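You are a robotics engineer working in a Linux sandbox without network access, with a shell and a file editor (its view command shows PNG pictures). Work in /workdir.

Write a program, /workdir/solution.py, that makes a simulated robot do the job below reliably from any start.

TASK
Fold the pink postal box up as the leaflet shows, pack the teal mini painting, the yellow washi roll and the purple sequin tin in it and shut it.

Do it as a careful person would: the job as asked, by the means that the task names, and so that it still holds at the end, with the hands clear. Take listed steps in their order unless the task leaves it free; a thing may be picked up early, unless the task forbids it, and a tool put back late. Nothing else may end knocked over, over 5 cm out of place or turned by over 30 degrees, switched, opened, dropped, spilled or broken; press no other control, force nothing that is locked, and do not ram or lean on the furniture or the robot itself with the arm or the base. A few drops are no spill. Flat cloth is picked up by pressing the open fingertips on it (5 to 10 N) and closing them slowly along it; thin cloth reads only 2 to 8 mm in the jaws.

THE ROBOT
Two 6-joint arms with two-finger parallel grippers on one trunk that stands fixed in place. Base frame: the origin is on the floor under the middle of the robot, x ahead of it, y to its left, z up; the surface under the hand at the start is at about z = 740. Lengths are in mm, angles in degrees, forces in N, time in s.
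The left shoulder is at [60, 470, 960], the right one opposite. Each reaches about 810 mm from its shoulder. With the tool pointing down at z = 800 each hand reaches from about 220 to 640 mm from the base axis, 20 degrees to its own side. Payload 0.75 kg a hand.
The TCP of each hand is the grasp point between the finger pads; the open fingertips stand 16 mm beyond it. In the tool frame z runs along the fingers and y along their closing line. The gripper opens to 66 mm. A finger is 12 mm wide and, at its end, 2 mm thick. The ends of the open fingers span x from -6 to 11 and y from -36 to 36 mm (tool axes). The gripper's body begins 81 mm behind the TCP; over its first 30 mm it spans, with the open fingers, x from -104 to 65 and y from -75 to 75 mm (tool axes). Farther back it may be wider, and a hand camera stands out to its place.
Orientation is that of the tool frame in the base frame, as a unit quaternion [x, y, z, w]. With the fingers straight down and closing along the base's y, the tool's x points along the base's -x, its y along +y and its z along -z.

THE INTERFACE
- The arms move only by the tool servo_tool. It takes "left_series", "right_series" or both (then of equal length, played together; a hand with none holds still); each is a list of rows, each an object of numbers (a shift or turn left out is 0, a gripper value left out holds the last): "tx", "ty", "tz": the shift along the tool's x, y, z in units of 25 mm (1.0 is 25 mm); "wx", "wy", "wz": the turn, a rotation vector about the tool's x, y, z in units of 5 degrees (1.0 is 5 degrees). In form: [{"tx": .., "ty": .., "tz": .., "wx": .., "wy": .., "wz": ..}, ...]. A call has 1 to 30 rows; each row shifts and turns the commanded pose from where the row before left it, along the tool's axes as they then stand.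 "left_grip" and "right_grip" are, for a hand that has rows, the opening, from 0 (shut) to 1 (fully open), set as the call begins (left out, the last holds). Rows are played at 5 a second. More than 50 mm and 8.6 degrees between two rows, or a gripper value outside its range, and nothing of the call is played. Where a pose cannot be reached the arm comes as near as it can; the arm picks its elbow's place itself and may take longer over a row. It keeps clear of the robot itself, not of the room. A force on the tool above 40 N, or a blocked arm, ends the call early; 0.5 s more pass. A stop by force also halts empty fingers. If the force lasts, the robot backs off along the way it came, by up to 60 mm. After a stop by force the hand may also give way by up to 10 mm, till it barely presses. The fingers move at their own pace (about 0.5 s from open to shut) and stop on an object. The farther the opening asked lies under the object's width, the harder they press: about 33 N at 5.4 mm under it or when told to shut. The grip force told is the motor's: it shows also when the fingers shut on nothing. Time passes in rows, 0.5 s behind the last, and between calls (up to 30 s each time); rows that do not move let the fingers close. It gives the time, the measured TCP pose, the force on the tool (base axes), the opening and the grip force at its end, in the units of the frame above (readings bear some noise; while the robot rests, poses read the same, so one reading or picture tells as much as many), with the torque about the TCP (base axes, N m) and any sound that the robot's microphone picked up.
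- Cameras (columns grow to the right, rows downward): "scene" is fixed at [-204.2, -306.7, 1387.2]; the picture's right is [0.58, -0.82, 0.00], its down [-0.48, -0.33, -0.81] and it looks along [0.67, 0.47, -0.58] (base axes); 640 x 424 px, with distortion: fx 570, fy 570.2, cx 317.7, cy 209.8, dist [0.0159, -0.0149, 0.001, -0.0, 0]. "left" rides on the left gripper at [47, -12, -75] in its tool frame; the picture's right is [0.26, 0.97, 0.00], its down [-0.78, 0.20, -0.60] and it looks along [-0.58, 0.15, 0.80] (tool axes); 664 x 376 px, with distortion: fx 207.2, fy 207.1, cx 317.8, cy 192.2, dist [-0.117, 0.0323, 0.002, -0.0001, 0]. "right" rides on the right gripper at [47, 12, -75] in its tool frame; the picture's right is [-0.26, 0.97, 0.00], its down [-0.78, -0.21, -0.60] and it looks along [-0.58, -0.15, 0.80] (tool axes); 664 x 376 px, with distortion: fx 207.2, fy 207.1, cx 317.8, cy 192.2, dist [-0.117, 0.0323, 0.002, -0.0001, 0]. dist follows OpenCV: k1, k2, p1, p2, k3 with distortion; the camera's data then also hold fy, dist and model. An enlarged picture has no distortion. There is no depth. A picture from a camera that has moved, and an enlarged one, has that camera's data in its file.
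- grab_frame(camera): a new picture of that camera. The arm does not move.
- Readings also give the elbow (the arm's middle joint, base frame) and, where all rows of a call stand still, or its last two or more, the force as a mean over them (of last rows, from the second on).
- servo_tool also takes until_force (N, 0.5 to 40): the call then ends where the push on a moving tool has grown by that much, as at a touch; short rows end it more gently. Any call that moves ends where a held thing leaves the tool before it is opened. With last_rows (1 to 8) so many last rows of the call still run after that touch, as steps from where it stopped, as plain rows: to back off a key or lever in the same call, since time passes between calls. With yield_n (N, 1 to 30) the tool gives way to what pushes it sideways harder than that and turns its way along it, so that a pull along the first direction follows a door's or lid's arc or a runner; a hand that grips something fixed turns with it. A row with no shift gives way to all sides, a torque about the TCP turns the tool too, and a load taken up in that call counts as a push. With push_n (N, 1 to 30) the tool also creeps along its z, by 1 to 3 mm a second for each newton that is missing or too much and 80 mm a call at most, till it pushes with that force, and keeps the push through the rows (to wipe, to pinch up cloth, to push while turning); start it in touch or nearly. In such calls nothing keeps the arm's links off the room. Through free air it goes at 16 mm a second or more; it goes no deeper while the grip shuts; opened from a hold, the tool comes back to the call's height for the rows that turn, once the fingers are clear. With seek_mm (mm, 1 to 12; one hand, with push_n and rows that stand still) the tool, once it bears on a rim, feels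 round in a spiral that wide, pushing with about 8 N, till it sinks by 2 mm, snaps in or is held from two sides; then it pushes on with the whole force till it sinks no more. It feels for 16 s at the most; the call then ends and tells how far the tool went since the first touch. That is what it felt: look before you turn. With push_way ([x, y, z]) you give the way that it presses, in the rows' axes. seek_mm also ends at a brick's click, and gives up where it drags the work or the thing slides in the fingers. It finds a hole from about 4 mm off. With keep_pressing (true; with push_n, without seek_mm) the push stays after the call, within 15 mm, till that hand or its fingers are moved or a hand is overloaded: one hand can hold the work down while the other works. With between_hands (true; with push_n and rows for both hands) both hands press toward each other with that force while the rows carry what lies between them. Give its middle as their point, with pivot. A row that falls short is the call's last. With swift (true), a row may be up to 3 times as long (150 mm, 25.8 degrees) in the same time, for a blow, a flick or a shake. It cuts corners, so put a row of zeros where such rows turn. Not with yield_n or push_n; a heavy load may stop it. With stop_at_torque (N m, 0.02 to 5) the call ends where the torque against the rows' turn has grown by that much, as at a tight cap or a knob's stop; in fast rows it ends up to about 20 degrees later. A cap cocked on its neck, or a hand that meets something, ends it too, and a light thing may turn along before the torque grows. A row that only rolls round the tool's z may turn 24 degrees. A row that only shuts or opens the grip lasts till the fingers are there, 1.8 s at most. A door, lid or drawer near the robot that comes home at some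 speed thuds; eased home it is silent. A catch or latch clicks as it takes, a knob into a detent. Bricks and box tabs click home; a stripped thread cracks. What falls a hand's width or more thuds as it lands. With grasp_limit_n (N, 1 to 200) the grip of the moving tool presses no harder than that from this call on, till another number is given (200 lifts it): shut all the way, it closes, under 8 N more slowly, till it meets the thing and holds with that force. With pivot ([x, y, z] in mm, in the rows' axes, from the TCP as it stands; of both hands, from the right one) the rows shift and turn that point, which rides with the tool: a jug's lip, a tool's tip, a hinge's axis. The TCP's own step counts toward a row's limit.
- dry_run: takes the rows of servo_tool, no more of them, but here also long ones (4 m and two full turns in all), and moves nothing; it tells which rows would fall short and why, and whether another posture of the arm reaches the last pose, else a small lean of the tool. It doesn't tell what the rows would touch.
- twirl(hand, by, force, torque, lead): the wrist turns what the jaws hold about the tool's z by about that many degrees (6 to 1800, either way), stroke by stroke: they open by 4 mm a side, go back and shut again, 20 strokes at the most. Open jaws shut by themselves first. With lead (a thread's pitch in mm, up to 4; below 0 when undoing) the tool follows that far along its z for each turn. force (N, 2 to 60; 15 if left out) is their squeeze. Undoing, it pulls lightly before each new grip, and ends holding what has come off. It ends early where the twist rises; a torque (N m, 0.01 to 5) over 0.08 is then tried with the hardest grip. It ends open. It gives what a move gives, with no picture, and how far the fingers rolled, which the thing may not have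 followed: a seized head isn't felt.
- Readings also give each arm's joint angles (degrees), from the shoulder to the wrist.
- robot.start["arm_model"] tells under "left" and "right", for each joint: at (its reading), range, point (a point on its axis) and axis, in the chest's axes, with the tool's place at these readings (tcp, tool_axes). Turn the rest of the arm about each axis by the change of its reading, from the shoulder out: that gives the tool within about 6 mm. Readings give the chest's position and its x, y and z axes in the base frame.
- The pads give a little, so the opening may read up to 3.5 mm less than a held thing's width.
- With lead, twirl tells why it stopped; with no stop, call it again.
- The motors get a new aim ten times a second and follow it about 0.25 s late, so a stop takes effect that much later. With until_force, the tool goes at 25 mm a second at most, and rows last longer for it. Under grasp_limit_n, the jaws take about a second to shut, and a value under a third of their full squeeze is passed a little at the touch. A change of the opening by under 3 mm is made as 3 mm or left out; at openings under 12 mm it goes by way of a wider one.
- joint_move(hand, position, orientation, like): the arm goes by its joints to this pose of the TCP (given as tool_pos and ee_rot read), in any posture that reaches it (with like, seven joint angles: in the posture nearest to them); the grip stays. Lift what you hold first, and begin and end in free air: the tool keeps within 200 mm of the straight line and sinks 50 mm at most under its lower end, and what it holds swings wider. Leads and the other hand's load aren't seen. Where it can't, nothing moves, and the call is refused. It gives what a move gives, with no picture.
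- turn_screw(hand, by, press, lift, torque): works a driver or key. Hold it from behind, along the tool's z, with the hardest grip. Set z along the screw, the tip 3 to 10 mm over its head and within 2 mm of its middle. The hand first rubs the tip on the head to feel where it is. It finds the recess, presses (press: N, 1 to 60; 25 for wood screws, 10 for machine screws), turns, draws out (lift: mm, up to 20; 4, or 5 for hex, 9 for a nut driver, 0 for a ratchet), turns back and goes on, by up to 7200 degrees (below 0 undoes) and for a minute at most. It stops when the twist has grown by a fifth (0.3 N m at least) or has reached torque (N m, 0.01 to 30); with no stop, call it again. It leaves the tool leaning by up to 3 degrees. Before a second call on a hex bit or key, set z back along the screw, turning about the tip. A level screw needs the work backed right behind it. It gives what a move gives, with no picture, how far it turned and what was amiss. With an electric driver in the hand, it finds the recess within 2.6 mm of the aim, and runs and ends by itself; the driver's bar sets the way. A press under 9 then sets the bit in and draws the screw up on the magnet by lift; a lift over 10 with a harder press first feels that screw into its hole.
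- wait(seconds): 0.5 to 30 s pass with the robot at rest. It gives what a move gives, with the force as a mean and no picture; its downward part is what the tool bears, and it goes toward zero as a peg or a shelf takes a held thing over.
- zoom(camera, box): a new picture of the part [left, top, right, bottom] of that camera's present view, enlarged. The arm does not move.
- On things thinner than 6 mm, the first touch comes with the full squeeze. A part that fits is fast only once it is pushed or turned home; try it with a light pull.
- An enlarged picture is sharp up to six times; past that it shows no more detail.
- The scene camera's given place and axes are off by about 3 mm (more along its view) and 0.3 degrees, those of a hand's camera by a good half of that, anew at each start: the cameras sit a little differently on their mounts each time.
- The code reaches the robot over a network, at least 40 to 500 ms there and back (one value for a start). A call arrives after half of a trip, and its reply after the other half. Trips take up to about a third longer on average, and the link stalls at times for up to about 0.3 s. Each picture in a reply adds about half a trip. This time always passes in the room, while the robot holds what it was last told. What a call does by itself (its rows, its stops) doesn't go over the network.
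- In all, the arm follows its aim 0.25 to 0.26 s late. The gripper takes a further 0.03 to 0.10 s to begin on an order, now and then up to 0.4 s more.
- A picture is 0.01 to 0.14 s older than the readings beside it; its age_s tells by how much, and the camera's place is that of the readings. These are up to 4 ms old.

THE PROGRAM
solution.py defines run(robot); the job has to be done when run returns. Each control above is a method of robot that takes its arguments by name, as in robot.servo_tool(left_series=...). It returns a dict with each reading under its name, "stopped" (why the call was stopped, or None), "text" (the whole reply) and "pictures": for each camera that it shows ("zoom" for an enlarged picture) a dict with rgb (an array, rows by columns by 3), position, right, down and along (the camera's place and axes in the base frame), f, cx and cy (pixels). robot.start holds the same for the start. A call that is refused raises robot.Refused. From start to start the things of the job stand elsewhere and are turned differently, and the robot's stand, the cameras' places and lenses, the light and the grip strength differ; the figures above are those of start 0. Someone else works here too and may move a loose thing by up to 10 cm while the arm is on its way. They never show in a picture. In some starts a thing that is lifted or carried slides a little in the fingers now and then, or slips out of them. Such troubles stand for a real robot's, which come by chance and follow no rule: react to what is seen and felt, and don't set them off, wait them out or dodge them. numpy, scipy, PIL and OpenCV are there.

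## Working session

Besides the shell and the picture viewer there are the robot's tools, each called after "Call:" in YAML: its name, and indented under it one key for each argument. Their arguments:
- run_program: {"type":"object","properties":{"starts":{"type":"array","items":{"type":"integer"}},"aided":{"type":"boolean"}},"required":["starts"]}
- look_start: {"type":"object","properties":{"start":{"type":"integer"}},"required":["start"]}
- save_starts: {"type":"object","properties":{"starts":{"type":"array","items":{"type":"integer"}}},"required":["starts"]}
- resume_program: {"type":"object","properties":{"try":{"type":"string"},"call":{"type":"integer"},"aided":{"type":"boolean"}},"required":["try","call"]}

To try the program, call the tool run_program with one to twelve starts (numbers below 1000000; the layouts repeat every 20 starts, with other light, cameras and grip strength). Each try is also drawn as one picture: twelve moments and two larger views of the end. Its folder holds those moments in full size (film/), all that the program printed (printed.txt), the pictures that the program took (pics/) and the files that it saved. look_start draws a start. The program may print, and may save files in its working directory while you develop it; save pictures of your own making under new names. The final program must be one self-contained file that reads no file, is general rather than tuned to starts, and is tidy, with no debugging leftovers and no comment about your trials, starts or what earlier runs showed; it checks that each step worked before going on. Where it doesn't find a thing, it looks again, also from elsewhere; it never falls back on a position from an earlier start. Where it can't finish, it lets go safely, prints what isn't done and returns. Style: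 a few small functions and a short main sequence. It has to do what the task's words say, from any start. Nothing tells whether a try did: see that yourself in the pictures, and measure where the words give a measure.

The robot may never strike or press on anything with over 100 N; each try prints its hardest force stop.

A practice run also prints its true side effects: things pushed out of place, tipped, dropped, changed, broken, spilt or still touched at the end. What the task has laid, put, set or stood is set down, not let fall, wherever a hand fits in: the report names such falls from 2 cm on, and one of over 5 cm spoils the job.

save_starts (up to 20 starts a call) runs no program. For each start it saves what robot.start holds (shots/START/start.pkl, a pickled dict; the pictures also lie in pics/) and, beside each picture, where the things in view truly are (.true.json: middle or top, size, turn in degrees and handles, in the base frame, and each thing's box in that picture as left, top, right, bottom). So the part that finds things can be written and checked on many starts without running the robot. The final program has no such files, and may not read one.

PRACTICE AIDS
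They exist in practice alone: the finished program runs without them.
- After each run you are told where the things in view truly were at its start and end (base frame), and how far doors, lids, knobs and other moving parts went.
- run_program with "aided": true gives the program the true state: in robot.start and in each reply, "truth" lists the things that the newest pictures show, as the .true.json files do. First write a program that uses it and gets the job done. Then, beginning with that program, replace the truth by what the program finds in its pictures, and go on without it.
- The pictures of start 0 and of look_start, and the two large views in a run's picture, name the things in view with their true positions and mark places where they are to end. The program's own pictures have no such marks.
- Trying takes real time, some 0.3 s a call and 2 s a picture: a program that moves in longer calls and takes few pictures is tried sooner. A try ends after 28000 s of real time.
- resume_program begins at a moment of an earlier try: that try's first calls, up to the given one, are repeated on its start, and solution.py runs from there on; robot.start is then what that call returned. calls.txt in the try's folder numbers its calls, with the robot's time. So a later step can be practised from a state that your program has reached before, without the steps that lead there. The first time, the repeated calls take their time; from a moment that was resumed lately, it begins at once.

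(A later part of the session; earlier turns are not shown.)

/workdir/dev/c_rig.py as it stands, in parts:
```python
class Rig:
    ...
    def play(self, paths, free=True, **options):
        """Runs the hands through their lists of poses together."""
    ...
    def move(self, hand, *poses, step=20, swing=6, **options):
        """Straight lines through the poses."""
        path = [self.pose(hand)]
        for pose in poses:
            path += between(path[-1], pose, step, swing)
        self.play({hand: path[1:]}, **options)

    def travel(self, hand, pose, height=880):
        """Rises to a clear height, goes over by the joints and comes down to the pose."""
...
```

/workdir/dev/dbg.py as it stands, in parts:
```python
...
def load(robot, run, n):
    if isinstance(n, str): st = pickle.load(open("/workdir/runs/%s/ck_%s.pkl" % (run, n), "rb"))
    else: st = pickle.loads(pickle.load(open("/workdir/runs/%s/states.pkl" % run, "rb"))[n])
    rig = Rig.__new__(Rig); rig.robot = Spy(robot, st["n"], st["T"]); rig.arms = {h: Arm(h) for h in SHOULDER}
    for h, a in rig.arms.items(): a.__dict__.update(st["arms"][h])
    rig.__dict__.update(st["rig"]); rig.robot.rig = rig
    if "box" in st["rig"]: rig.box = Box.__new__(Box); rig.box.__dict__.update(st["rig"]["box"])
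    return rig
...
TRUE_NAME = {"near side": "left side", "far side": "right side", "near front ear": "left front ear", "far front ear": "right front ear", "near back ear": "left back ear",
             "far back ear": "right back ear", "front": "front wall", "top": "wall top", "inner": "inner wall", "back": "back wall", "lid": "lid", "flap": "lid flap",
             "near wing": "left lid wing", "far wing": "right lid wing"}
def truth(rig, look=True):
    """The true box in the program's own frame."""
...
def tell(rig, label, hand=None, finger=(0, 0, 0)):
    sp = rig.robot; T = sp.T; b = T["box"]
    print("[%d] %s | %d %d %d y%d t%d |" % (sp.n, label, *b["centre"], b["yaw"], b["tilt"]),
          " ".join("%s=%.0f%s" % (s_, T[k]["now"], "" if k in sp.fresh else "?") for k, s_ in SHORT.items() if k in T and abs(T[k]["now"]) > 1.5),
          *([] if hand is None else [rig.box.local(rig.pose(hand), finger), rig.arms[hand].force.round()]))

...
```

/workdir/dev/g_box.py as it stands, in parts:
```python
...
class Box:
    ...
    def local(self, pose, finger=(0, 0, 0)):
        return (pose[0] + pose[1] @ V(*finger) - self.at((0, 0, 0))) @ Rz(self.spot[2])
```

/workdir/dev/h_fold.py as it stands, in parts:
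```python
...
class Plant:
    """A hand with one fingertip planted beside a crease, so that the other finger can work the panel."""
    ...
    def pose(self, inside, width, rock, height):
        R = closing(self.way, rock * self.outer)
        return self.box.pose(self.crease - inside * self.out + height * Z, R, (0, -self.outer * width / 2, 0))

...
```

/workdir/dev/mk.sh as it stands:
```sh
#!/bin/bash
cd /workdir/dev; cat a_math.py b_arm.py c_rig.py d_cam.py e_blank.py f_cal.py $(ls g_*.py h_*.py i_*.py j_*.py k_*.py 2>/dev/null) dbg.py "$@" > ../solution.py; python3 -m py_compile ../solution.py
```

```bash
cd /workdir/dev; cat a_math.py b_arm.py c_rig.py d_cam.py
```

```text
"""Folds the pink postal box, packs the three things in it and shuts it."""
import cv2
import numpy as np
from scipy.optimize import least_squares
from scipy.spatial.transform import Rotation

X, Y, Z = np.eye(3)


class Failed(Exception):
    """A step could not be done."""


# ---------------------------------------------------------------- geometry

def V(*values):
    return np.array(values, float)


def unit(v):
    return np.asarray(v, float) / np.linalg.norm(v)


def cos(deg):
    return np.cos(np.radians(deg))


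def sin(deg):
    return np.sin(np.radians(deg))


def Rx(a):
    return np.array([[1, 0, 0], [0, cos(a), -sin(a)], [0, sin(a), cos(a)]])


def Ry(a):
    return np.array([[cos(a), 0, sin(a)], [0, 1, 0], [-sin(a), 0, cos(a)]])


def Rz(a):
    return np.array([[cos(a), -sin(a), 0], [sin(a), cos(a), 0], [0, 0, 1]])


def turn(vector):
    """The rotation matrix of a rotation vector in degrees."""
    return cv2.Rodrigues(np.radians(np.asarray(vector, float)))[0]


def turn_of(R):
    return np.degrees(Rotation.from_matrix(R).as_rotvec())


def between(a, b, step, swing):
    """Poses from a (left out) to b, at most step mm and swing degrees apart."""
    w = turn_of(a[1].T @ b[1])
    n = int(max(1, np.ceil(np.linalg.norm(b[0] - a[0]) / step), np.ceil(np.linalg.norm(w) / swing)))
    return [(a[0] + (b[0] - a[0]) * k / n, a[1] @ turn(w * k / n)) for k in range(1, n + 1)]


DOWN = np.diag([-1.0, 1.0, -1.0])

# -------------------------------------------------------------- kinematics

SHOULDER = {"left": V(60, 470, 960), "right": V(60, -470, 960)}
UPPER_ARM, FOREARM, HAND, TIP = V(60, 0, 300), 300.0, 199.7, 16.0
JOINT_LOW, JOINT_HIGH = V(-175, -104, 2, -175, -105, -175), V(175, 70, 178, 175, 126, 175)


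def links(hand, q):
    """Elbow, wrist, TCP and tool axes at the joint angles q."""
    upper = Rz(q[0]) @ Ry(q[1])
    fore = upper @ Ry(q[2])
    R = fore @ Rz(q[3]) @ Ry(q[4]) @ Rz(q[5])
    elbow = SHOULDER[hand] + upper @ UPPER_ARM
    wrist = elbow + FOREARM * fore[:, 2]
    return elbow, wrist, wrist + HAND * R[:, 2], R


def forward(hand, q):
    return links(hand, q)[2:]


def inverse(hand, p, R, like=None):
    """Joint angles (elbow up) for a TCP pose; out of reach, those of the stretched arm."""
    d = p - HAND * R[:, 2] - SHOULDER[hand]
    upper, bend = np.linalg.norm(UPPER_ARM), np.degrees(np.arctan2(UPPER_ARM[0], UPPER_ARM[2]))
    span = min(np.linalg.norm(d), upper + FOREARM - 0.01)
    base = np.degrees(np.arctan2(d[1], d[0]))
    elbow = np.degrees(np.arccos((span ** 2 - upper ** 2 - FOREARM ** 2) / (2 * upper * FOREARM)))
    lift = np.degrees(np.arccos(unit(d)[2]) - np.arccos((span ** 2 + upper ** 2 - FOREARM ** 2) / (2 * span * upper)))
    M = (Rz(base) @ Ry(lift + elbow)).T @ R
    roll, pitch, spin = np.degrees([np.arctan2(M[1, 2], M[0, 2]), np.arccos(np.clip(M[2, 2], -1, 1)),
                                    np.arctan2(M[2, 1], -M[2, 0])])
    q = V(base, lift - bend, elbow + bend, roll, pitch, spin)
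    if like is None:
        return q
    flipped = V(*q[:3], roll % 360 - 180, -pitch, spin % 360 - 180)
    return min(q, flipped, key=lambda c: np.abs(c - like).sum())


def weight_on(hand, q):
    """Rough torque (N m) of the arm's own weight at each joint."""
    elbow, wrist, _, R = links(hand, q)
    out = V(cos(q[0]), sin(q[0]), 0)
    tool = 0.9 * 9.81e-3 * (R @ V(-8, 0, 85))
    fore = (Rz(q[0]) @ Ry(q[1] + q[2]))
    at_elbow = (tool + 1.3 * 9.81e-3 * (wrist - elbow)) @ out
    at_shoulder = at_elbow + 2.1 * 9.81e-3 * (elbow - SHOULDER[hand]) @ out
    moment = V(-tool[1], tool[0], 0)
    return V(0, at_shoulder, at_elbow, moment @ fore[:, 2], moment @ (fore @ Rz(q[3]))[:, 1], 0)


# -------------------------------------------------------------------- arms

# Errors of the readings: joint zeros, joint scales, sag under weight, base shift, base tilt, camera mount.
ERROR_MEAN = np.r_[np.zeros(6), -0.4, -0.6, -0.45, 0, 0, 0, 0, 0, -0.18, -0.2, -0.1, 0, np.zeros(11)]
ERROR_SPREAD = np.r_[2, 2, 2, 4, 4, 4, [0.3] * 6, 0.01, 0.05, 0.08, 0.2, 0.2, 0.01, 10, 10, 5, 0.2, 0.2,
                     [1.5] * 3, [0.2] * 3]
MID_POSTURE = {"left": V(-40, 25, 100, 0, 55, -40), "right": V(55, 40, 75, 0, 55, 55)}
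FRICTION = V(0.15, 1.1, 0.55, 0.25, 0.25, 0.25)


class Arm:
    """One arm: maps readings to true poses, and true poses to commands that make up for joint friction."""

    def __init__(self, name):
        self.name = name
        self.error = ERROR_MEAN.copy()
        self.q = None
        self.command = None
        self.lean = np.zeros(6)
        self.lags = []
        self.lag_fit = np.column_stack([np.zeros(6), np.zeros(6), FRICTION, np.zeros(6)])
        self.mid_weight = weight_on(name, MID_POSTURE[name])

    def read(self, reply):
        self.read_pose = (V(*reply[self.name + "_tool_pos"]),
                          Rotation.from_quat(reply[self.name + "_ee_rot"]).as_matrix())
        like = np.delete(V(*reply[self.name + "_joint angles"]), 2)
        if self.name == "left":
            like *= V(-1, 1, 1, -1, 1, -1)
        self.q = inverse(self.name, *self.read_pose, like)
        self.width = reply[self.name + "_width"]
        self.force = V(*reply[self.name + "_contact_force"])

    def joint_error(self, q, error):
        return (error[:6] + error[6:12] * (q - MID_POSTURE[self.name]) / 100
                + error[12:18] * (weight_on(self.name, q) - self.mid_weight))

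    def true_pose(self, q=None, error=None):
        """The fingertips' true place and the tool's true axes at the readings q."""
        q = self.q if q is None else q
        error = self.error if error is None else error
        p, R = forward(self.name, q + self.joint_error(q, error))
        tilt, shoulder = turn([*error[21:23], 0]), SHOULDER[self.name]
        return shoulder + error[18:21] + tilt @ (p + TIP * R[:, 2] - shoulder), tilt @ R

    def joints_for(self, pose, like=None):
        """The readings at which the fingertips truly have this pose."""
        tilt, shoulder = turn([*self.error[21:23], 0]), SHOULDER[self.name]
        R = tilt.T @ pose[1]
        q = inverse(self.name, shoulder + tilt.T @ (pose[0] - shoulder - self.error[18:21]) - TIP * R[:, 2], R, like)
        return q - self.joint_error(q - self.joint_error(q, self.error), self.error)

    def lag_terms(self, q, lean):
        load = weight_on(self.name, q) - self.mid_weight
        return np.column_stack([np.ones(6), load, lean, lean * load * V(0, 1, 1, 0, 0, 0)])

    def lag(self, q, lean):
        """By how much each joint trails its command when it was last driven the way of lean."""
        return np.sum(self.lag_fit * self.lag_terms(q, lean), axis=1)

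    def learn_lag(self, before):
        """Refits the lag after a move through free air, trusting recent moves most."""
        lag = inverse(self.name, *self.command, self.q) - self.q
        slid = (np.abs(self.lean) > 0.99) & (np.abs(self.q - before) > 0.08)
        self.lags = self.lags[-60:] + [(self.lag_terms(self.q, self.lean), lag, slid, self.q)]
        terms, lags, used, places = (np.array(column) for column in zip(*self.lags))
        weights = used / (0.08 + 0.004 * np.abs(places - self.q).max(axis=1))[:, None]
        for j in range(6):
            prior = 1 / V(0.5, 0.15, 0.3 * FRICTION[j] + 0.05, 0.05)
            A = np.vstack([terms[:, j] * weights[:, j, None], np.diag(prior)])
            b = np.r_[lags[:, j] * weights[:, j], prior * V(0, 0, FRICTION[j], 0)]
            self.lag_fit[j] = np.linalg.lstsq(A, b, rcond=None)[0]

    def rows(self, poses):
        """Servo rows that take the fingertips through these true poses."""
        rows, at = [], self.q
        for pose in poses:
            q = self.joints_for(pose, at)
            drive = np.abs(q - at) > 0.04
            self.lean = np.where(drive, np.sign(q - at), self.lean)
            at = np.where(drive, q, at)
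            aim = forward(self.name, q + self.lag(q, self.lean))
            for p, R in between(self.command, aim, 48, 8.4):
                shift, spin = self.command[1].T @ (p - self.command[0]), turn_of(self.command[1].T @ R)
                rows.append(dict(zip(("tx", "ty", "tz", "wx", "wy", "wz"), map(float, [*shift / 25, *spin / 5]))))
                self.command = p, R
        return rows

    def true_view(self, view, q=None, error=None):
        """A hand camera's view with the camera where it truly is."""
        q = self.q if q is None else q
        error = self.error if error is None else error
        (read_p, read_R), (tip, R) = forward(self.name, q), self.true_pose(q, error)
        mount = read_R.T @ (view.place - read_p) - TIP * Z + error[23:26]
        return view.at(tip + R @ mount, R @ turn(error[26:29]) @ read_R.T @ view.axes)

    def calibrate(self, sightings):
        """Fits the reading errors to (readings, view as told, view as it truly was, covariance) tuples."""
        floor = np.diag(V(0.4, 0.4, 0.4, 0.1, 0.1, 0.1) ** 2)
        weights = [np.linalg.inv(np.linalg.cholesky(cov + floor)) for *_, cov in sightings]

        def misfit(error):
            parts = [(error - ERROR_MEAN) / ERROR_SPREAD]
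            for (q, told, real, _), weight in zip(sightings, weights):
                view = self.true_view(told, q, error)
                parts.append(weight @ np.r_[view.place - real.place, turn_of(view.axes @ real.axes.T)])
            return np.concatenate(parts)

        fit = least_squares(misfit, self.error, loss="soft_l1", f_scale=2.0, x_scale=ERROR_SPREAD)
        self.error = fit.x
        return np.sqrt(np.mean(fit.fun[len(fit.x):] ** 2))


class Rig:
    """The robot, moved in true poses."""

    def __init__(self, robot):
        self.robot = robot
        self.arms = {name: Arm(name) for name in SHOULDER}
        self.note(robot.start)

    def note(self, reply):
        self.reply = reply
        for arm in self.arms.values():
            arm.read(reply)
        return reply

    def pose(self, hand):
        return self.arms[hand].true_pose()

    def swing(self, hand, pose):
        """A move by the joints through free air, after which the commanded pose is known exactly."""
        arm = self.arms[hand]
        p, R = forward(hand, arm.joints_for(pose))
        self.note(self.robot.joint_move(hand=hand, position=list(map(float, p)),
                                        orientation=list(map(float, Rotation.from_matrix(R).as_quat()))))
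        arm.command = p, R

    def play(self, paths, free=True, **options):
        """Runs the hands through their lists of poses together."""
        before = {hand: self.arms[hand].q for hand in paths}
        rows = {hand: self.arms[hand].rows(poses) for hand, poses in paths.items()}
        count = max(map(len, rows.values()))
        for first in range(0, count, 30):
            series = {hand + "_series": (r + [{}] * (count - len(r)))[first:first + 30] for hand, r in rows.items()}
            self.note(self.robot.servo_tool(**series, **options))
            if self.reply["stopped"]:
                for hand in paths:
                    self.arms[hand].command = self.arms[hand].read_pose
                raise Failed(self.reply["stopped"])
            if "out of reach" in self.reply["text"]:
                raise Failed("a pose was out of reach")
        if free:
            for hand in paths:
                self.arms[hand].learn_lag(before[hand])

    def move(self, hand, *poses, step=20, swing=6, **options):
        """Straight lines through the poses."""
        path = [self.pose(hand)]
        for pose in poses:
            path += between(path[-1], pose, step, swing)
        self.play({hand: path[1:]}, **options)

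    def travel(self, hand, pose, height=880):
        """Rises to a clear height, goes over by the joints and comes down to the pose."""
        arm, (here, R) = self.arms[hand], self.pose(hand)
        first, last = (V(*here[:2], max(here[2], height)), R), (V(*pose[0][:2], max(pose[0][2], height)), pose[1])
        a, b = arm.joints_for(first, arm.q), arm.joints_for(last)
        count = int(max(np.abs(b - a).sum() / 10, np.linalg.norm(last[0] - first[0]) / 35)) + 1
        over = [(first[0] + s * (last[0] - first[0]), arm.true_pose(a + s * (b - a))[1])
                for s in np.linspace(0, 1, count + 1)[1:]]
        self.play({hand: between((here, R), first, 25, 8) + over + between(last, pose, 20, 8)})

    def settle(self, hand, pose, within=0.8):
        """Repeats a pose till the fingertips are there."""
        for _ in range(4):
            if np.linalg.norm(self.pose(hand)[0] - pose[0]) < within:
                break
            self.move(hand, pose)

    def grip(self, hand, width, **options):
        self.note(self.robot.servo_tool(**{hand + "_series": [{}] * 2, hand + "_grip": min(1.0, width / 66)}, **options))

    def picture(self, camera):
        return self.robot.grab_frame(camera=camera)["pictures"][camera]

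    def zoom(self, camera, box):
        return self.robot.zoom(camera=camera, box=[int(b) for b in box])["pictures"]["zoom"]


# ---------------------------------------------------------------- pictures

class View:
    """A picture with its camera's pose."""

    def __init__(self, data):
        self.data, self.rgb = data, data["rgb"]
        self.place = V(*data["position"])
        self.axes = np.column_stack([data["right"], data["down"], data["along"]])
        self.focal, self.centre = V(data["f"], data.get("fy") or data["f"]), V(data["cx"], data["cy"])
        self.dist = np.zeros(5) if data.get("dist") is None else V(*data["dist"])
        self.maps = {}

    def at(self, place, axes):
        """The same picture with another pose of the camera."""
        other = View(self.data)
        other.place, other.axes, other.maps = place, axes, self.maps
        return other

    def nudged(self, x):
        return self.at(self.place + x[:3], turn(x[3:6]) @ self.axes)

    def project(self, points):
        """Pixels of points; NaN for points far outside the field of view."""
        d = (np.asarray(points, float) - self.place) @ self.axes
        depth = np.where(np.linalg.norm(d, axis=-1) < 2.6 * d[..., 2], d[..., 2], np.nan)
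        x, y = d[..., 0] / depth, d[..., 1] / depth
        k1, k2, p1, p2, k3 = self.dist
        r2 = x * x + y * y
        gain = 1 + r2 * (k1 + r2 * (k2 + r2 * k3))
        return self.centre + self.focal * np.stack([x * gain + 2 * p1 * x * y + p2 * (r2 + 2 * x * x),
                                                    y * gain + p1 * (r2 + 2 * y * y) + 2 * p2 * x * y], -1)

    def map(self, name):
        """Per-pixel measures: 'pink', 'board' and 'robot' (0 or 1), 'red' (red less green) and 'light'."""
        if not self.maps:
            r, g, b = cv2.GaussianBlur(self.rgb.astype(np.float32), (0, 0), 0.7).transpose(2, 0, 1)
            total = r + g + b + 10
            pink = ((r - g) / total > 0.06) & ((b - g) / total > -0.03) & ((b - r) / total < 0.03) & (total > 150)
            dark = cv2.morphologyEx(((total < 200) & ~pink).astype(np.uint8), cv2.MORPH_OPEN, np.ones((6, 6)))
            robot = cv2.dilate(dark, np.ones((3, 3))) > 0
            board = ((r - g) / total < 0.02) & ~robot
            self.maps.update(pink=pink.astype(np.float32), board=board.astype(np.float32),
                             robot=robot.astype(np.float32), red=np.where(robot, np.float32("nan"), r - g),
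                             light=np.where(robot, np.float32("nan"), np.log(total)))
        return self.maps[name]


def sample(image, pixels):
    """The image's values at these pixels; NaN outside it."""
    flat = np.nan_to_num(pixels.reshape(-1, 2), nan=-99).astype(np.float32)
    if not len(flat):
        return np.zeros(pixels.shape[:-1] + image.shape[2:], np.float32)
    grid = np.vstack([flat, np.zeros((-len(flat) % 512, 2), np.float32)]).reshape(-1, 512, 2)
    values = cv2.remap(image, grid[..., 0], grid[..., 1], cv2.INTER_LINEAR, borderValue=(np.nan,) * 4)
    return values.reshape(-1, *image.shape[2:])[:len(flat)].reshape(pixels.shape[:-1] + image.shape[2:])
```

```bash
cd /workdir/dev; cat e_blank.py f_cal.py g_box.py h_fold.py dbg.py e18.py
```

```text
# ----------------------------------------------------------- the flat blank

# Box frame: origin in the middle of the floor panel, on the board; x away from the robot, y toward the lid.
BOARD_Z, CARD = 748.0, 3.0
HALF_OUTLINE = [
    [(0, -211), (22, -211), (24, -214), (54.5, -214), (56.5, -211), (65.8, -211), (69, -137.5), (73, -137.5),
     (73, -126)],
    [(77, -123.2), (129.5, -123.2), (139.5, -103.3), (139.5, -63.7), (141.3, -63.7), (141.3, 63.7), (139.5, 63.7),
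     (139.5, 103.3), (129.5, 123.2), (77, 123.2)],
    [(71.5, 126), (71.5, 137.2), (67.8, 137.2), (67.8, 143.7), (79, 146), (92.5, 154), (104, 167), (117, 186),
     (129, 211.5), (129, 229.2), (67.8, 253.3), (67.8, 260.2), (62.3, 260.2), (50.7, 322), (0, 322)]]


def blank_outline():
    """Points on the flat blank's rim and the outward directions there."""
    points, normals = [], []
    for run in HALF_OUTLINE:
        for a, b in zip(run, run[1:]):
            a, b = V(*a, CARD), V(*b, CARD)
            length = np.linalg.norm(b - a)
            for s in np.linspace(2.5, length - 2.5, int(length / 4)) if length > 9 else []:
                for mirror in (V(1, 1, 1), V(-1, 1, 1)):
                    points.append((a + (b - a) * s / length) * mirror)
                    normals.append(np.cross((b - a) / length, Z) * mirror)
    return np.array(points), np.array(normals)


RIM, RIM_OUT = blank_outline()


def placed(points, spot):
    """Box-frame points in the base frame, for the box at spot = (x, y, yaw)."""
    return np.asarray(points, float) @ Rz(spot[2]).T + V(spot[0], spot[1], BOARD_Z)


def rim_score(view, spot):
    """How many rim points have pink inside and board outside."""
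    inside = sample(view.map("pink"), view.project(placed(RIM - 8 * RIM_OUT, spot)))
    outside = sample(view.map("board"), view.project(placed(RIM + 8 * RIM_OUT, spot)))
    return np.nansum(inside * outside)


def rim_edges(view, spot, reach):
    """Finds the rim within reach pixels of where it should be: (rim points, their pixels, pixel normals)."""
    here = view.project(placed(RIM, spot))
    along = view.project(placed(RIM + np.cross(Z, RIM_OUT), spot)) - here
    normal = along[:, ::-1] * V(1, -1) / np.linalg.norm(along, axis=1)[:, None]
    normal *= np.sign(np.sum(normal * (view.project(placed(RIM + RIM_OUT, spot)) - here), axis=1))[:, None]
    steps = np.arange(-reach - 2, reach + 2.1, 0.5)
    profile = sample(view.map("red"), here[:, None] + steps[None, :, None] * normal[:, None])
    fall = np.nan_to_num(profile[:, :-4] - profile[:, 4:])
    peak, row = fall[:, 1:-1].argmax(axis=1) + 1, np.arange(len(here))
    a, b, c = fall[row, peak - 1], fall[row, peak], fall[row, peak + 1]
    found = here + (steps[peak + 2] + 0.25 * (a - c) / np.minimum(a - 2 * b + c, -1e-3))[:, None] * normal
    good = ((b > 8) & (a > 0) & (c > 0) & (sample(view.map("pink"), found - 3 * normal) > 0.5)
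            & (sample(view.map("board"), found + 5 * normal) > 0.5))
    return RIM[good], found[good], normal[good]


def fit_rim(model, x, spread, reaches=(14, 8, 5, 3, 3)):
    """Fits x, where model(x) gives views and a spot, to the rim; returns x and its covariance, or None."""
    for reach in reaches:
        views, spot = model(x)
        edges = [rim_edges(view, spot, reach) for view in views]
        if sum(len(e[0]) for e in edges) < 40:
            return None

        def misfit(x):
            views, spot = model(x)
            return np.nan_to_num(np.concatenate(
                [np.sum((view.project(placed(points, spot)) - found) * normal, axis=1)
                 for view, (points, found, normal) in zip(views, edges)] + [x / spread]))

        fit = least_squares(misfit, x, loss="cauchy", f_scale=max(0.5, reach / 8))
        x = fit.x
    if np.mean(np.abs(fit.fun) < 1.2) < 0.7:
        return None
    return x, 0.25 * np.linalg.inv(fit.jac.T @ fit.jac)


def rough_spot(views):
    """The flat blank's place, from its outline laid over a top view."""
    xs, ys = np.arange(60, 820, 4.0), np.arange(-400, 800, 4.0)
    ground = np.stack([*np.meshgrid(xs, ys, indexing="ij"), np.full((len(xs), len(ys)), BOARD_Z + CARD)], -1)
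    top = sum(np.nan_to_num(sample(view.map("pink") - view.map("board"), view.project(ground))) for view in views)
    half = np.vstack(HALF_OUTLINE)
    shape = np.column_stack([np.vstack([half, half[::-1] * V(-1, 1)]), np.zeros(2 * len(half))])
    best = (-np.inf, None)
    for yaw in np.arange(-20, 20.1, 1.0):
        mask = np.zeros((121, 191), np.float32)
        cv2.fillPoly(mask, [np.round((shape @ Rz(yaw).T)[:, 1::-1] / 4 + (95, 60)).astype(np.int32)], 1.0)
        pattern = 2 * mask - cv2.dilate(mask, np.ones((11, 11)))
        match = cv2.filter2D(top.astype(np.float32), -1, pattern, borderType=cv2.BORDER_CONSTANT)
        i, j = np.unravel_index(match.argmax(), match.shape)
        best = max(best, (match[i, j], (xs[i], ys[j], yaw)))
    return V(*best[1])


def camera_fix(view, spot):
    """The shift and turn that put a hand camera where the blank's rim shows it to be."""
    guesses = [np.r_[0, 0, 0, view.axes @ V(a, b, c)]
               for a in range(-8, 9, 1) for b in range(-8, 9, 1) for c in (-4, 0, 4)]
    start = max(guesses, key=lambda x: rim_score(view.nudged(x), spot))
    return fit_rim(lambda x: ([view.nudged(x)], spot), start, V(30, 30, 30, 10, 10, 10))


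# ------------------------------------------------------------- calibration

REST = {"left": (V(270, 490, 1080), DOWN), "right": (V(270, -400, 1080), DOWN)}


def pointing(heading, tilt, spin=0.0):
    """Tool axes: straight down and turned by spin, then tilted so that the fingers point toward heading."""
    return turn(tilt * V(sin(heading), -cos(heading), 0)) @ Rz(spin) @ DOWN


def reachable(hand, pose, margin=6):
    q = inverse(hand, pose[0] - TIP * pose[1][:, 2], pose[1])
    return np.all(q > JOINT_LOW + margin) and np.all(q < JOINT_HIGH - margin) and q[2] > 30 and q[4] > 15


def find_blank(rig):
    """The blank's spot as the scene camera sees it, and the correction that fits that camera to the blank."""
    scene = View(rig.picture("scene"))
    rough = rough_spot([scene])
    fit = fit_rim(lambda x: ([scene], rough + x), np.zeros(3), V(30, 30, 10), (6, 4, 3))
    if fit is None:
        raise Failed("the flat box was not found")
    spot = rough + fit[0]
    corners = scene.project(placed([(x, y, 0) for x in (-150, 150) for y in (-220, 330)], spot))
    low, high = np.maximum(corners.min(axis=0), 0), np.minimum(corners.max(axis=0), scene.rgb.shape[1::-1])
    close = View(rig.zoom("scene", [*low, *high]))
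    fit = fit_rim(lambda x: ([scene.nudged(x), close.nudged(x)], spot), np.zeros(6), V(3, 3, 3, 0.3, 0.3, 0.3), (4, 3))
    return spot, np.zeros(6) if fit is None else fit[0]


SURVEY = {"left": [(-70, 200, 110, -90, 10, -10), (20, 150, 80, -20, 15, -80), (30, 40, 80, -30, 20, -20),
                   (-40, -60, 90, -90, 35, -60), (-100, -60, 80, -80, 20, 30), (-110, 60, 100, -120, 30, -100),
                   (-60, 60, 130, -70, 0, 50), (0, -100, 90, -70, 30, 0), (-30, 230, 80, -90, 30, -120)],
          "right": [(-70, -220, 110, 90, 15, 0), (10, -230, 80, 60, 30, 80), (-100, -150, 90, 90, 25, -20),
                    (-30, -150, 90, 90, 45, 120), (-40, -130, 110, 50, 25, 50), (-110, -200, 70, 110, 30, 60),
                    (20, -190, 100, 30, 35, 130), (-30, -80, 80, 80, 35, 10), (-100, 20, 90, 90, 40, 70)]}


def calibrate(rig, hand, spot):
    """Looks at the blank from several postures and works out where the hand truly is."""
    arm, sightings = rig.arms[hand], []
    for x, y, z, heading, tilt, spin in SURVEY[hand]:
        tip, R = placed((x, y, z), spot), pointing(heading, tilt, spin)
        nearer = unit((SHOULDER[hand] - tip) * V(1, 1, 0))
        tip[0] = max(tip[0], 310)
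        pose = next(((tip + s * nearer, R) for s in range(0, 120, 10) if reachable(hand, (tip + s * nearer, R))), None)
        if pose is None:
            continue
        rig.move(hand, pose, step=30, swing=8)
        told = View(rig.picture(hand))
        view = arm.true_view(told)
        fix = camera_fix(view, spot)
        if fix is not None:
            sightings.append((arm.q, told, view.nudged(fix[0]), fix[1]))
            if len(sightings) == 2:
                arm.calibrate(sightings)
    if len(sightings) < 5:
        raise Failed("the %s hand could not be calibrated" % hand)
    print(hand, len(sightings), arm.calibrate(sightings), arm.error)
    rig.move(hand, (rig.pose(hand)[0] + 100 * Z, rig.pose(hand)[1]), REST[hand], step=30, swing=8)


# ----------------------------------------------------------------- the box

def panel_table():
    """Each panel's parent, a point of its crease, the way it extends from there, and its outline, all lying flat."""
    def band(y0, x0, y1, x1):
        return [(-x0, y0), (x0, y0), (x1, y1), (-x1, y1)]

    panels = {"floor": (None, (0, 0), X, band(-66.5, 71.5, 66.5, 71.5)),
              "front": ("floor", (0, -66.5), -Y, band(-66.5, 73, -136.5, 73)),
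              "top": ("front", (0, -136.5), -Y, band(-136.5, 69, -143.5, 69)),
              "inner": ("top", (0, -143.5), -Y, band(-143.5, 69, -211, 65.8)),
              "back": ("floor", (0, 66.5), Y, band(66.5, 71.5, 137.2, 71.5)),
              "lid": ("back", (0, 137.2), Y, band(137.2, 67.8, 260.2, 67.8)),
              "flap": ("lid", (0, 260.2), Y, band(260.2, 62.3, 322, 50.7))}
    for side, s in (("near", -1), ("far", 1)):
        panels[side + " side"] = ("floor", (71.5 * s, 0), s * X, [(y * s, x) for x, y in band(71.5, 63.7, 141.3, 63.7)])
        panels[side + " wing"] = ("lid", (67.5 * s, 0), s * X, [(x * s, y) for x, y in np.roll(HALF_OUTLINE[2][3:11], 1, 0)])
        for end, e in ((" front ear", -1), (" back ear", 1)):
            outline = [(74.7, 63.5), (139.5, 63.5), (139.5, 103.3), (129.5, 123.2), (74.7, 123.2)]
            panels[side + end] = (side + " side", (0, 63.5 * e), e * Y, [(x * s, y * e) for x, y in outline])
    return panels


PANELS = panel_table()


class Box:
    """Where the box is and how far each crease is folded."""

    def __init__(self, spot, angles=None):
        self.spot, self.angles = V(*spot), {**dict.fromkeys(PANELS, 0.0), **(angles or {})}

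    def folded(self, angles):
        return Box(self.spot, {**self.angles, **angles})

    def frame(self, name):
        """Shift and turn that take a panel's flat box coordinates to the base frame."""
        parent, crease, out, _ = PANELS[name]
        if parent is None:
            return V(*self.spot[:2], BOARD_Z), Rz(self.spot[2])
        shift, R = self.frame(parent)
        crease, fold = V(*crease, CARD / 2), turn(self.angles[name] * V(out[1], -out[0], 0))
        return shift + R @ (crease - fold @ crease), R @ fold

    def at(self, point, name="floor"):
        shift, R = self.frame(name)
        return np.asarray(point, float) @ R.T + shift

    def pose(self, point, R, finger=(0, 0, 0)):
        """The hand's pose that puts a point of the tool (from between the fingertips) at a point of the box frame."""
        R = Rz(self.spot[2]) @ R
        return self.at(point) - R @ V(*finger), R

    def local(self, pose, finger=(0, 0, 0)):
        return (pose[0] + pose[1] @ V(*finger) - self.at((0, 0, 0))) @ Rz(self.spot[2])


def closing(way, lean=0.0, tilt=0.0):
    """Tool axes: fingers down with y along way, then the tips swung by lean toward y and by tilt toward x."""
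    return np.column_stack([np.cross(way, -Z), way, -Z]) @ Rx(-lean) @ Ry(tilt)


class Plant:
    """A hand with one fingertip planted beside a crease, so that the other finger can work the panel."""

    def __init__(self, rig, hand, name, along, way):
        self.rig, self.hand, self.box, self.way = rig, hand, rig.box, way
        _, crease, self.out, _ = PANELS[name]
        self.crease = V(*crease, CARD) + along * np.abs(np.cross(self.out, Z))
        self.outer = way @ self.out

    def pose(self, inside, width, rock, height):
        R = closing(self.way, rock * self.outer)
        return self.box.pose(self.crease - inside * self.out + height * Z, R, (0, -self.outer * width / 2, 0))

    def tell(self, label):
        w = self.rig.arms[self.hand].width
        tell(self.rig, label + " w%.0f" % w, self.hand, (0, -self.outer * w / 2, 0))

    def stroke(self, inside, first, width, last, press=7):
        rig, hand = self.rig, self.hand
        rig.move(hand, self.pose(inside, 66, first, 4), step=10)
        rig.settle(hand, self.pose(inside, 66, first, 4))
        rig.move(hand, self.pose(inside, 66, first, -press), step=4, free=False); self.tell("down")
        for w in np.linspace(66, width, int((66 - width) / 8) + 2)[1:]:
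            rig.play({hand: [self.pose(inside, w, first, -press)]}, free=False, **{hand + "_grip": w / 66})
        self.tell("shut")
        if last != first:
            rig.play({hand: [self.pose(inside, width, a, -press + max(0, -inside) * sin(a)) for a in np.linspace(first, last, 10)[1:]]}, free=False); self.tell("rock")

    def lift(self, length, angle=55):
        rig, hand = self.rig, self.hand
        inside = 66 - length - 5
        rig.travel(hand, self.pose(inside, 66, -1.5, 6))
        rig.move(hand, self.pose(inside, 66, -1.5, -3), step=4, free=False); self.tell("down")
        rig.move(hand, self.pose(inside + 12, 66, -1.5, -5), step=4, free=False); self.tell("in")
        inside = (self.crease - self.box.local(rig.pose(hand))) @ self.out + 33 - 4
        rig.play({hand: [self.pose(inside + 4, 62, -1.5, -8)] * 2}, free=False, **{hand + "_grip": 61 / 66}); self.tell("shut")
        rig.play({hand: [self.pose(inside + 4, 62, a, -8 + (length - 62) * sin(a)) for a in np.linspace(-1.5, angle, 14)[1:]]}, free=False); self.tell("rock")
        rig.play({hand: [self.pose(inside - 2, 66, angle, 6), self.pose(inside - 4, 66, angle, 20), self.pose(inside - 4, 66, angle - 8, 50)]}, free=False, **{hand + "_grip": 1})


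import pickle, json, os, time
np.set_printoptions(precision=1, suppress=True, linewidth=200)
import signal
T0 = time.time()
def watchdog():
    def stop(*a): raise SystemExit("watchdog: 60 s of computing without a call")
    try: signal.signal(signal.SIGVTALRM, stop); signal.setitimer(signal.ITIMER_VIRTUAL, 60)
    except ValueError: pass
class Spy:
    """Development wrapper: counts calls, keeps the truth."""
    def __init__(s, robot, n=0, T=None):
        s.r = robot; s.n = n; s.T = T or {}; s.start = robot.start; s.Refused = robot.Refused; s.see(robot.start); s.fresh=set()
    def see(s, r):
        t = r.get("truth") or []
        s.fresh=set()
        for t in (t if isinstance(t, list) else t.get("things", [])):
            k=t["name"].replace("pink postal box", "").strip() or "box"; s.T[k] = t; s.fresh.add(k)
    def __getattr__(s, name):
        def call(**kw):
            if "rig" in s.__dict__ and s.n not in STATES: STATES[s.n] = state_of(s.rig)
            s.n += 1
            if time.time() - T0 > 3000 or s.n > 2500: raise SystemExit("watchdog: too long")
            watchdog()
            r = getattr(s.r, name)(**kw); s.see(r)
            for l in r["text"].split("\n"):
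                if any(w in l.lower() for w in ("sound", "heard", "short", "click", "microphone")): print("   [%d] %s" % (s.n, l[:200]))
            return r
        return call
def true_box(T):
    b = np.array(T["box"]["centre"]); b[2] = 751
    for a, c in (("lid flap", "inner wall"), ("lid", "inner wall"), ("back wall", "inner wall")):
        if a in T and c in T:
            d = np.array(T[a]["pivot"]) - T[c]["pivot"]; return b, -np.degrees(np.arctan2(d[0], d[1]))
    return b, T["box"]["yaw"]
STATES = {}
def state_of(rig):
    return pickle.dumps({"arms": {h: dict(a.__dict__) for h, a in rig.arms.items()}, "n": rig.robot.n, "T": rig.robot.T,
          "rig": {k: (v.__dict__ if k == "box" else v) for k, v in rig.__dict__.items() if k not in ("arms", "robot", "reply")}})
def mark(rig, name): print("MARK", name, "call", rig.robot.n)
def load(robot, run, n):
    if isinstance(n, str): st = pickle.load(open("/workdir/runs/%s/ck_%s.pkl" % (run, n), "rb"))
    else: st = pickle.loads(pickle.load(open("/workdir/runs/%s/states.pkl" % run, "rb"))[n])
    rig = Rig.__new__(Rig); rig.robot = Spy(robot, st["n"], st["T"]); rig.arms = {h: Arm(h) for h in SHOULDER}
    for h, a in rig.arms.items(): a.__dict__.update(st["arms"][h])
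    rig.__dict__.update(st["rig"]); rig.robot.rig = rig
    if "box" in st["rig"]: rig.box = Box.__new__(Box); rig.box.__dict__.update(st["rig"]["box"])
    return rig
def fresh(robot):
    spy = Spy(robot); rig = Rig(spy); spy.rig = rig; return rig
def run(robot):
    import traceback
    rig = load(robot, *FROM) if FROM else fresh(robot)
    try: trial(rig)
    except Exception: print("".join(traceback.format_exc().splitlines(True)[-9:]))
    finally:
        STATES[rig.robot.n] = state_of(rig); pickle.dump(STATES, open("states.pkl", "wb")); print("END call", rig.robot.n, "real %.0f s" % (time.time() - T0))
SHORT = {"left side": "Ln", "right side": "Rf", "left front ear": "efn", "right front ear": "eff", "left back ear": "ebn", "right back ear": "ebf",
         "front wall": "F", "wall top": "T", "inner wall": "I", "back wall": "B", "lid": "Lid", "left lid wing": "wn", "right lid wing": "wf", "lid flap": "flap"}
SNAPS = []
def snap(rig, label, at=None, r=170, keep=True):
    """Zoomed scene picture, with the true state printed."""
    sp = rig.robot; T = sp.T
    if not hasattr(rig, "scene0"): rig.scene0 = dict(rig.picture("scene"), rgb=None)
    v = View(rig.scene0); c = V(*T["box"]["centre"]) + (V(0, 0, 40) if at is None else V(*at))
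    u = v.project(c); s = r * v.focal[0] / np.linalg.norm(c - v.place)
    z = rig.zoom("scene", [max(0, u[0] - s), max(0, u[1] - s * .66), min(640, u[0] + s), min(424, u[1] + s * .66)])
    tell(rig, label)
    im = np.ascontiguousarray(z["rgb"][..., ::-1]); cv2.putText(im, label, (5, 22), 0, .7, (0, 255, 255), 2)
    if keep: SNAPS.append(cv2.resize(im, (480, 317), interpolation=cv2.INTER_AREA)); sheet()
def snap_hand(rig, hand, label=""):
    im = np.ascontiguousarray(rig.picture(hand)["rgb"][..., ::-1]); cv2.putText(im, label, (5, 22), 0, .7, (0, 255, 255), 2)
    SNAPS.append(cv2.resize(im, (480, 317), interpolation=cv2.INTER_AREA)); sheet()
def sheet():
    n = 3 if len(SNAPS) <= 9 else 4
    ims = SNAPS + [SNAPS[0] * 0] * (-len(SNAPS) % n)
    cv2.imwrite("sheet.png", np.vstack([np.hstack(ims[i:i + n]) for i in range(0, len(ims), n)]))

_play = Rig.play
def play_saved(self, *a, **k):
    STATES[self.robot.n] = state_of(self); return _play(self, *a, **k)
Rig.play = play_saved

TRUE_NAME = {"near side": "left side", "far side": "right side", "near front ear": "left front ear", "far front ear": "right front ear", "near back ear": "left back ear",
             "far back ear": "right back ear", "front": "front wall", "top": "wall top", "inner": "inner wall", "back": "back wall", "lid": "lid", "flap": "lid flap",
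             "near wing": "left lid wing", "far wing": "right lid wing"}
def truth(rig, look=True):
    """The true box in the program's own frame."""
    if look: rig.picture("scene")
    sp = rig.robot; T = sp.T
    angles = {k: T[t]["now"] for k, t in TRUE_NAME.items() if t in T}
    def res(x):
        b = Box(x, angles); r = list(b.at((0, 0, 0))[:2] - T["box"]["centre"][:2]) + [x[2] - T["box"]["yaw"]]
        for k, t in TRUE_NAME.items():
            if t in sp.fresh and k in ("front", "top", "inner", "back", "lid", "flap", "near side", "far side"):
                r += list(b.at((*PANELS[k][1], 1.5), k)[:2] - T[t]["pivot"][:2])
        return r
    x = least_squares(res, V(*T["box"]["centre"][:2], T["box"]["yaw"])).x
    if "shift3" not in rig.__dict__: rig.shift3 = rig.spot - x
    return Box(x + rig.shift3, angles)
def tell(rig, label, hand=None, finger=(0, 0, 0)):
    sp = rig.robot; T = sp.T; b = T["box"]
    print("[%d] %s | %d %d %d y%d t%d |" % (sp.n, label, *b["centre"], b["yaw"], b["tilt"]),
          " ".join("%s=%.0f%s" % (s_, T[k]["now"], "" if k in sp.fresh else "?") for k, s_ in SHORT.items() if k in T and abs(T[k]["now"]) > 1.5),
          *([] if hand is None else [rig.box.local(rig.pose(hand), finger), rig.arms[hand].force.round()]))

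def startup(rig):
    for h in REST: rig.swing(h,REST[h])
    rig.spot,rig.fix=find_blank(rig)
    for h in REST: calibrate(rig,h,rig.spot)
    rig.box=truth(rig); print(rig.shift3); mark(rig,"cal")
FROM=None
def lift(self, length, lean, press, ramp, w, angle=16):
    rig, hand = self.rig, self.hand
    inside = 66 - length - 4
    rig.travel(hand, self.pose(inside, 66, lean, 6), 780)
    rig.move(hand, self.pose(inside, 66, lean, -2), self.pose(inside + 12, 66, lean, -4), step=4, free=False)
    inside = (self.crease - self.box.local(rig.pose(hand))) @ self.out + 33 - 4
    rig.play({hand: [self.pose(inside + 4 + ramp*k/8, 62, lean+(angle-lean)*max(0,k-2)/6, -press) for k in range(1,9)]}, free=False, **{hand + "_grip": w / 66})
    r=(rig.robot.T[TRUE_NAME[self.name]]["now"], rig.arms[hand].width)
    rig.play({hand: [self.pose(inside - 2, 66, angle, 6), self.pose(inside - 4, 66, angle, 30)]}, free=False, **{hand + "_grip": 1})
    if r[0]>1: rig.move(hand,self.pose(10,66,-2,30),self.pose(10,66,-2,-3),self.pose(10,66,-2,20),step=10,free=False)
    return r
def trial(rig):
    startup(rig)
    for a in((-1.5,8,15,60),(-2.5,8,15,60),(-1.5,4,15,60),(-2.5,4,8,60),(-2.5,8,8,56),(-3.5,8,15,56)):
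        for name in("far side","near side"):
            p=Plant(rig,"left",name,20,X); p.name=name; r=lift(p,69.8,*a); b=truth(rig); print(name,a,r,b.spot-rig.box.spot,b.angles[name]); rig.box=b
```

View /workdir/start0/pics/000_scene.png

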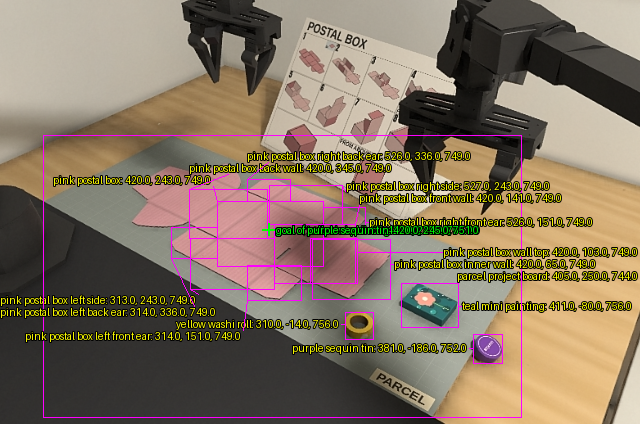

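View /workdir/start0/pics/000_left.png

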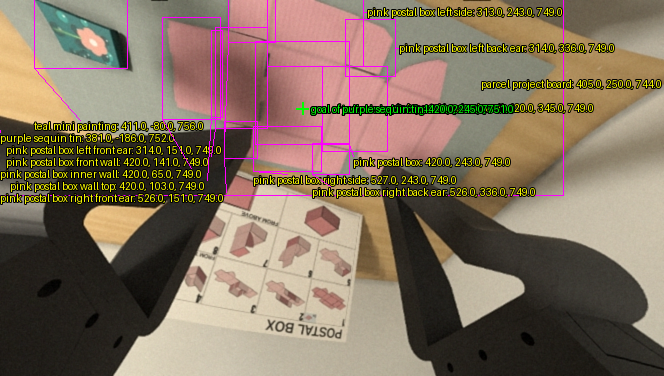

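```bash
cd /workdir; cat shots/0/pics/000_scene.true.json | python3 -c "
import json,sys
d=json.load(sys.stdin)
t=d if isinstance(d,list) else d.get('things',d)
for x in t: print(json.dumps(x)[:700])
"; ls runs/016_start12 runs/013_start12; cat dev/e11.py dev/e12.py dev/e13.py
```

```text
{"name": "pink postal box", "centre": [420.0, 243.0, 749.0], "size": [143.0, 133.0, 3.0], "yaw": 0.0, "tilt": 0, "foot_top_z": [748.0, 751.0], "box": [217, 201, 323, 266]}
{"name": "teal mini painting", "centre": [411.0, -80.0, 756.0], "size": [50.0, 70.0, 16.0], "yaw": -3.0, "tilt": 0, "foot_top_z": [748.0, 763.0], "box": [401, 283, 458, 327]}
{"name": "pink postal box inside", "top": [420.0, 245.0, 751.0], "size": [116.0, 96.0], "yaw": 0.0}
{"name": "yellow washi roll", "centre": [310.0, -14.0, 756.0], "size": [42.0, 42.0, 16.0], "yaw": -49.0, "tilt": 0, "foot_top_z": [748.0, 763.0], "box": [345, 312, 373, 339]}
{"name": "purple sequin tin", "centre": [381.0, -186.0, 752.0], "size": [39.0, 39.0, 16.0], "yaw": -7.0, "tilt": 14, "foot_top_z": [739.0, 765.0], "box": [473, 334, 502, 363]}
{"name": "pink postal box left side", "centre": [313.0, 243.0, 749.0], "moves": "turns", "axis": [0.0, 1.0, 0.0], "pivot": [349.0, 243.0, 749.0], "now": -0.0, "shut_open": [90.0, 0.0], "box": [190, 238, 274, 289]}
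{"name": "parcel project board", "centre": [405.0, 250.0, 744.0], "size": [840.0, 340.0, 8.0], "yaw": -90.0, "tilt": 0, "foot_top_z": [740.0, 748.0], "box": [43, 135, 521, 417]}
{"name": "pink postal box left back ear", "centre": [314.0, 336.0, 749.0], "handles": [[327.0, 359.0, 749.0]], "moves": "turns", "axis": [1.0, 0.0, 0.0], "pivot": [313.0, 307.0, 749.0], "now": 0.0, "shut_open": [90.0, 0.0], "box": [171, 227, 217, 258]}
{"name": "pink postal box back wall", "centre": [420.0, 345.0, 749.0], "moves": "turns", "axis": [1.0, 0.0, 0.0], "pivot": [420.0, 310.0, 749.0], "now": -0.0, "shut_open": [90.0, 0.0], "box": [189, 189, 267, 238]}
{"name": "pink postal box left front ear", "centre": [314.0, 151.0, 749.0], "handles": [[327.0, 128.0, 749.0]], "moves": "turns", "axis": [-1.0, 0.0, 0.0], "pivot": [313.0, 180.0, 749.0], "now": -0.0, "shut_open": [90.0, 0.0], "box": [247, 265, 301, 300]}
{"name": "pink postal box front wall", "centre": [420.0, 141.0, 749.0], "moves": "turns", "axis": [-1.0, 0.0, 0.0], "pivot": [420.0, 177.0, 749.0], "now": -0.0, "shut_open": [90.0, 0.0], "box": [274, 224, 355, 283]}
{"name": "pink postal box inner wall", "centre": [420.0, 65.0, 749.0], "handles": [[420.0, 39.0, 749.0]], "moves": "turns", "axis": [-1.0, 0.0, 0.0], "pivot": [420.0, 100.0, 749.0], "now": 0.0, "shut_open": [90.0, 0.0], "box": [312, 239, 390, 299]}
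{"name": "pink postal box right side", "centre": [527.0, 243.0, 749.0], "moves": "turns", "axis": [0.0, -1.0, 0.0], "pivot": [492.0, 243.0, 749.0], "now": -0.0, "shut_open": [90.0, 0.0], "box": [269, 185, 342, 224]}
{"name": "pink postal box wall top", "centre": [420.0, 103.0, 749.0], "moves": "turns", "axis": [-1.0, 0.0, 0.0], "pivot": [420.0, 107.0, 749.0], "now": 0.0, "shut_open": [90.0, 0.0], "box": [310, 238, 357, 283]}
{"name": "pink postal box right back ear", "centre": [526.0, 336.0, 749.0], "handles": [[522.0, 359.0, 749.0]], "moves": "turns", "axis": [1.0, 0.0, 0.0], "pivot": [527.0, 307.0, 749.0], "now": 0.0, "shut_open": [90.0, 0.0], "box": [247, 179, 290, 201]}
{"name": "pink postal box right front ear", "centre": [526.0, 151.0, 749.0], "handles": [[522.0, 128.0, 749.0]], "moves": "turns", "axis": [-1.0, 0.0, 0.0], "pivot": [527.0, 180.0, 749.0], "now": -0.0, "shut_open": [90.0, 0.0], "box": [323, 207, 365, 234]}
runs/013_start12:
calls.txt
film
film.png
pics
printed.txt
sheet.png
solution.py

runs/016_start12:
calls.txt
film
film.png
pics
printed.txt
solution.py
states.pkl
FROM=("015_start12",104); TRUE0=(413,68)
def trial(rig):
    P=lambda *a: placed(a,rig.spot)
    R=pointing(0,0,-90)
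    rig.move("left",(P(-140,20,100),R),(P(-60,20,100),R))
    for low in(45,20,0):
        path=[(P(-71.5-55*cos(t)+6*sin(t),20,1.5+55*sin(t)+2*cos(t)),R) for t in np.linspace(90,low,10)]
        rig.move("left",path[0]); rig.play({"left":path},free=False); snap(rig,"down %d"%low,keep=False)
        rig.play({"left":path[::-1]}); snap(rig,"rest",keep=False); 
    p,Rr=rig.pose("right"); rig.swing("right",(p+40*Z,Rr)); snap(rig,"unheld",keep=False)
    a=rig.robot.T["left side"]["now"]
    if a>15:
        R=pointing(0,40,-90)
        rig.move("left",(P(-100,20,100),R),(P(-160,0,60),R),(P(-160,0,8),R))
        for t in np.arange(a,140,12):
            rig.move("left",(P(-71.5-55*cos(t)-4*sin(t),0,1.5+55*sin(t)-3*cos(t)),R),step=6); snap(rig,"push %d"%t,keep=False)
FROM=("009_start12","cal")
def trial(rig):
    rig.box=box=truth(rig)
    rig.grip("left",66); rig.grip("right",66)
    Rr=pointing(80,30,-110)
    print(inverse("right",*box.pose((0,-175,40),Rr)))
    rig.swing("right",box.pose((0,-175,80),Rr)); rig.move("right",box.pose((0,-175,9),Rr),step=10)
    rig.move("right",box.pose((-2,-178,-14),Rr),step=4,free=False); tell(rig,"hold","right")
    fold_up(rig,"left","near side",(-141.3,-30),pad_facing(X,8,15),146)
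    rig.box=truth(rig)
    fold_up(rig,"left","far side",(141.3,-30),pad_facing(-X,8,30,True),146)
    rig.box=truth(rig); snap(rig,"sides"); snap_hand(rig,"left"); snap_hand(rig,"right"); mark(rig,"sides")
    fold_up(rig,"left","far wing",(129,220),pad_facing(-X,8,0,True),178)
    rig.box=truth(rig); snap(rig,"wing",at=(0,150,0),r=220)
    fold_up(rig,"left","near wing",(-129,220),pad_facing(X,8,0),178)
    rig.box=truth(rig); snap(rig,"wing",at=(0,150,0),r=220)
    fold_up(rig,"left","flap",(0,322),pad_facing(-Y,8,0,True),178)
    snap(rig,"flap",at=(0,150,0),r=220)
FROM=("009_start12","cal")
def trial(rig):
    rig.box=box=truth(rig)
    R=pointing(-50,15,-50)
    rig.move("left",box.pose((0,40,30),R),step=30,swing=8); rig.move("left",box.pose((0,40,-4),R),step=6,free=False); tell(rig,"press","left")
    goal=Box((370,205,0))
    rig.move("left",goal.pose((0,40,-4),R),step=8,free=False); tell(rig,"dragged","left")
    rig.move("left",goal.pose((0,40,100),R)); rig.box=box=truth(rig); print(box.spot); mark(rig,"dragged")
    rock(rig,"left","near side",(-141.3,20),False,45); rig.box=truth(rig)
    rock(rig,"left","far side",(141.3,20),True,45); rig.box=box=truth(rig); mark(rig,"rocked")
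    snap(rig,"rocked")
    fold_over(rig,"left","near side",(-141.3,20),pad_facing(X,15),146); rig.box=truth(rig)
    fold_over(rig,"left","far side",(141.3,20),pad_facing(-X,5,0,True),146); rig.box=truth(rig)
    snap(rig,"sides"); snap_hand(rig,"left"); mark(rig,"sides")
```

```bash
cd /workdir/dev; cat > e19.py <<'E'
FROM=("025_start8",43)
def lift(self, length, press, force):
    rig, hand = self.rig, self.hand
    inside = 66 - length - 5
    rig.travel(hand, self.pose(inside, 66, -2, 6), 830)
    rig.move(hand, self.pose(inside, 66, -2, -2), self.pose(inside + 9, 66, -2, -2), step=3, free=False); self.tell("in")
    inside = (self.crease - self.box.local(rig.pose(hand))) @ self.out + 33
    rig.move(hand, self.pose(inside, 66, -2, -press), step=3, free=False); self.tell("press")
    rig.play({hand: [self.pose(inside, 66, -2, -press)]*3}, free=False, left_grip=0, grasp_limit_n=force); self.tell("shut")
    last=-2
    for a in (3,10,25,45):
        rig.play({hand: [self.pose(inside, 65, b, -press) for b in np.linspace(last,a,7)[1:]]}, free=False); self.tell("rock %d"%a); last=a
        if a>=10 and rig.robot.T[TRUE_NAME[self.name]]["now"]<2: break
    rig.play({hand: [self.pose(inside, 66, a, 2)]*3+[self.pose(inside-6, 66, a, 12), self.pose(inside - 10, 66, a-6, 50)]}, free=False, left_grip=1, grasp_limit_n=200)
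    rig.box=truth(rig); self.tell("rest")
def trial(rig):
    for name,along,way,l in(("flap",0,Y,61.8),("near wing",220,X,61.5),("far wing",220,X,61.5)):
        p=Plant(rig,"left",name,along,way); p.name=name; lift(p,l,10,5)
E
./mk.sh e19.py
```

```text
(no output)
```

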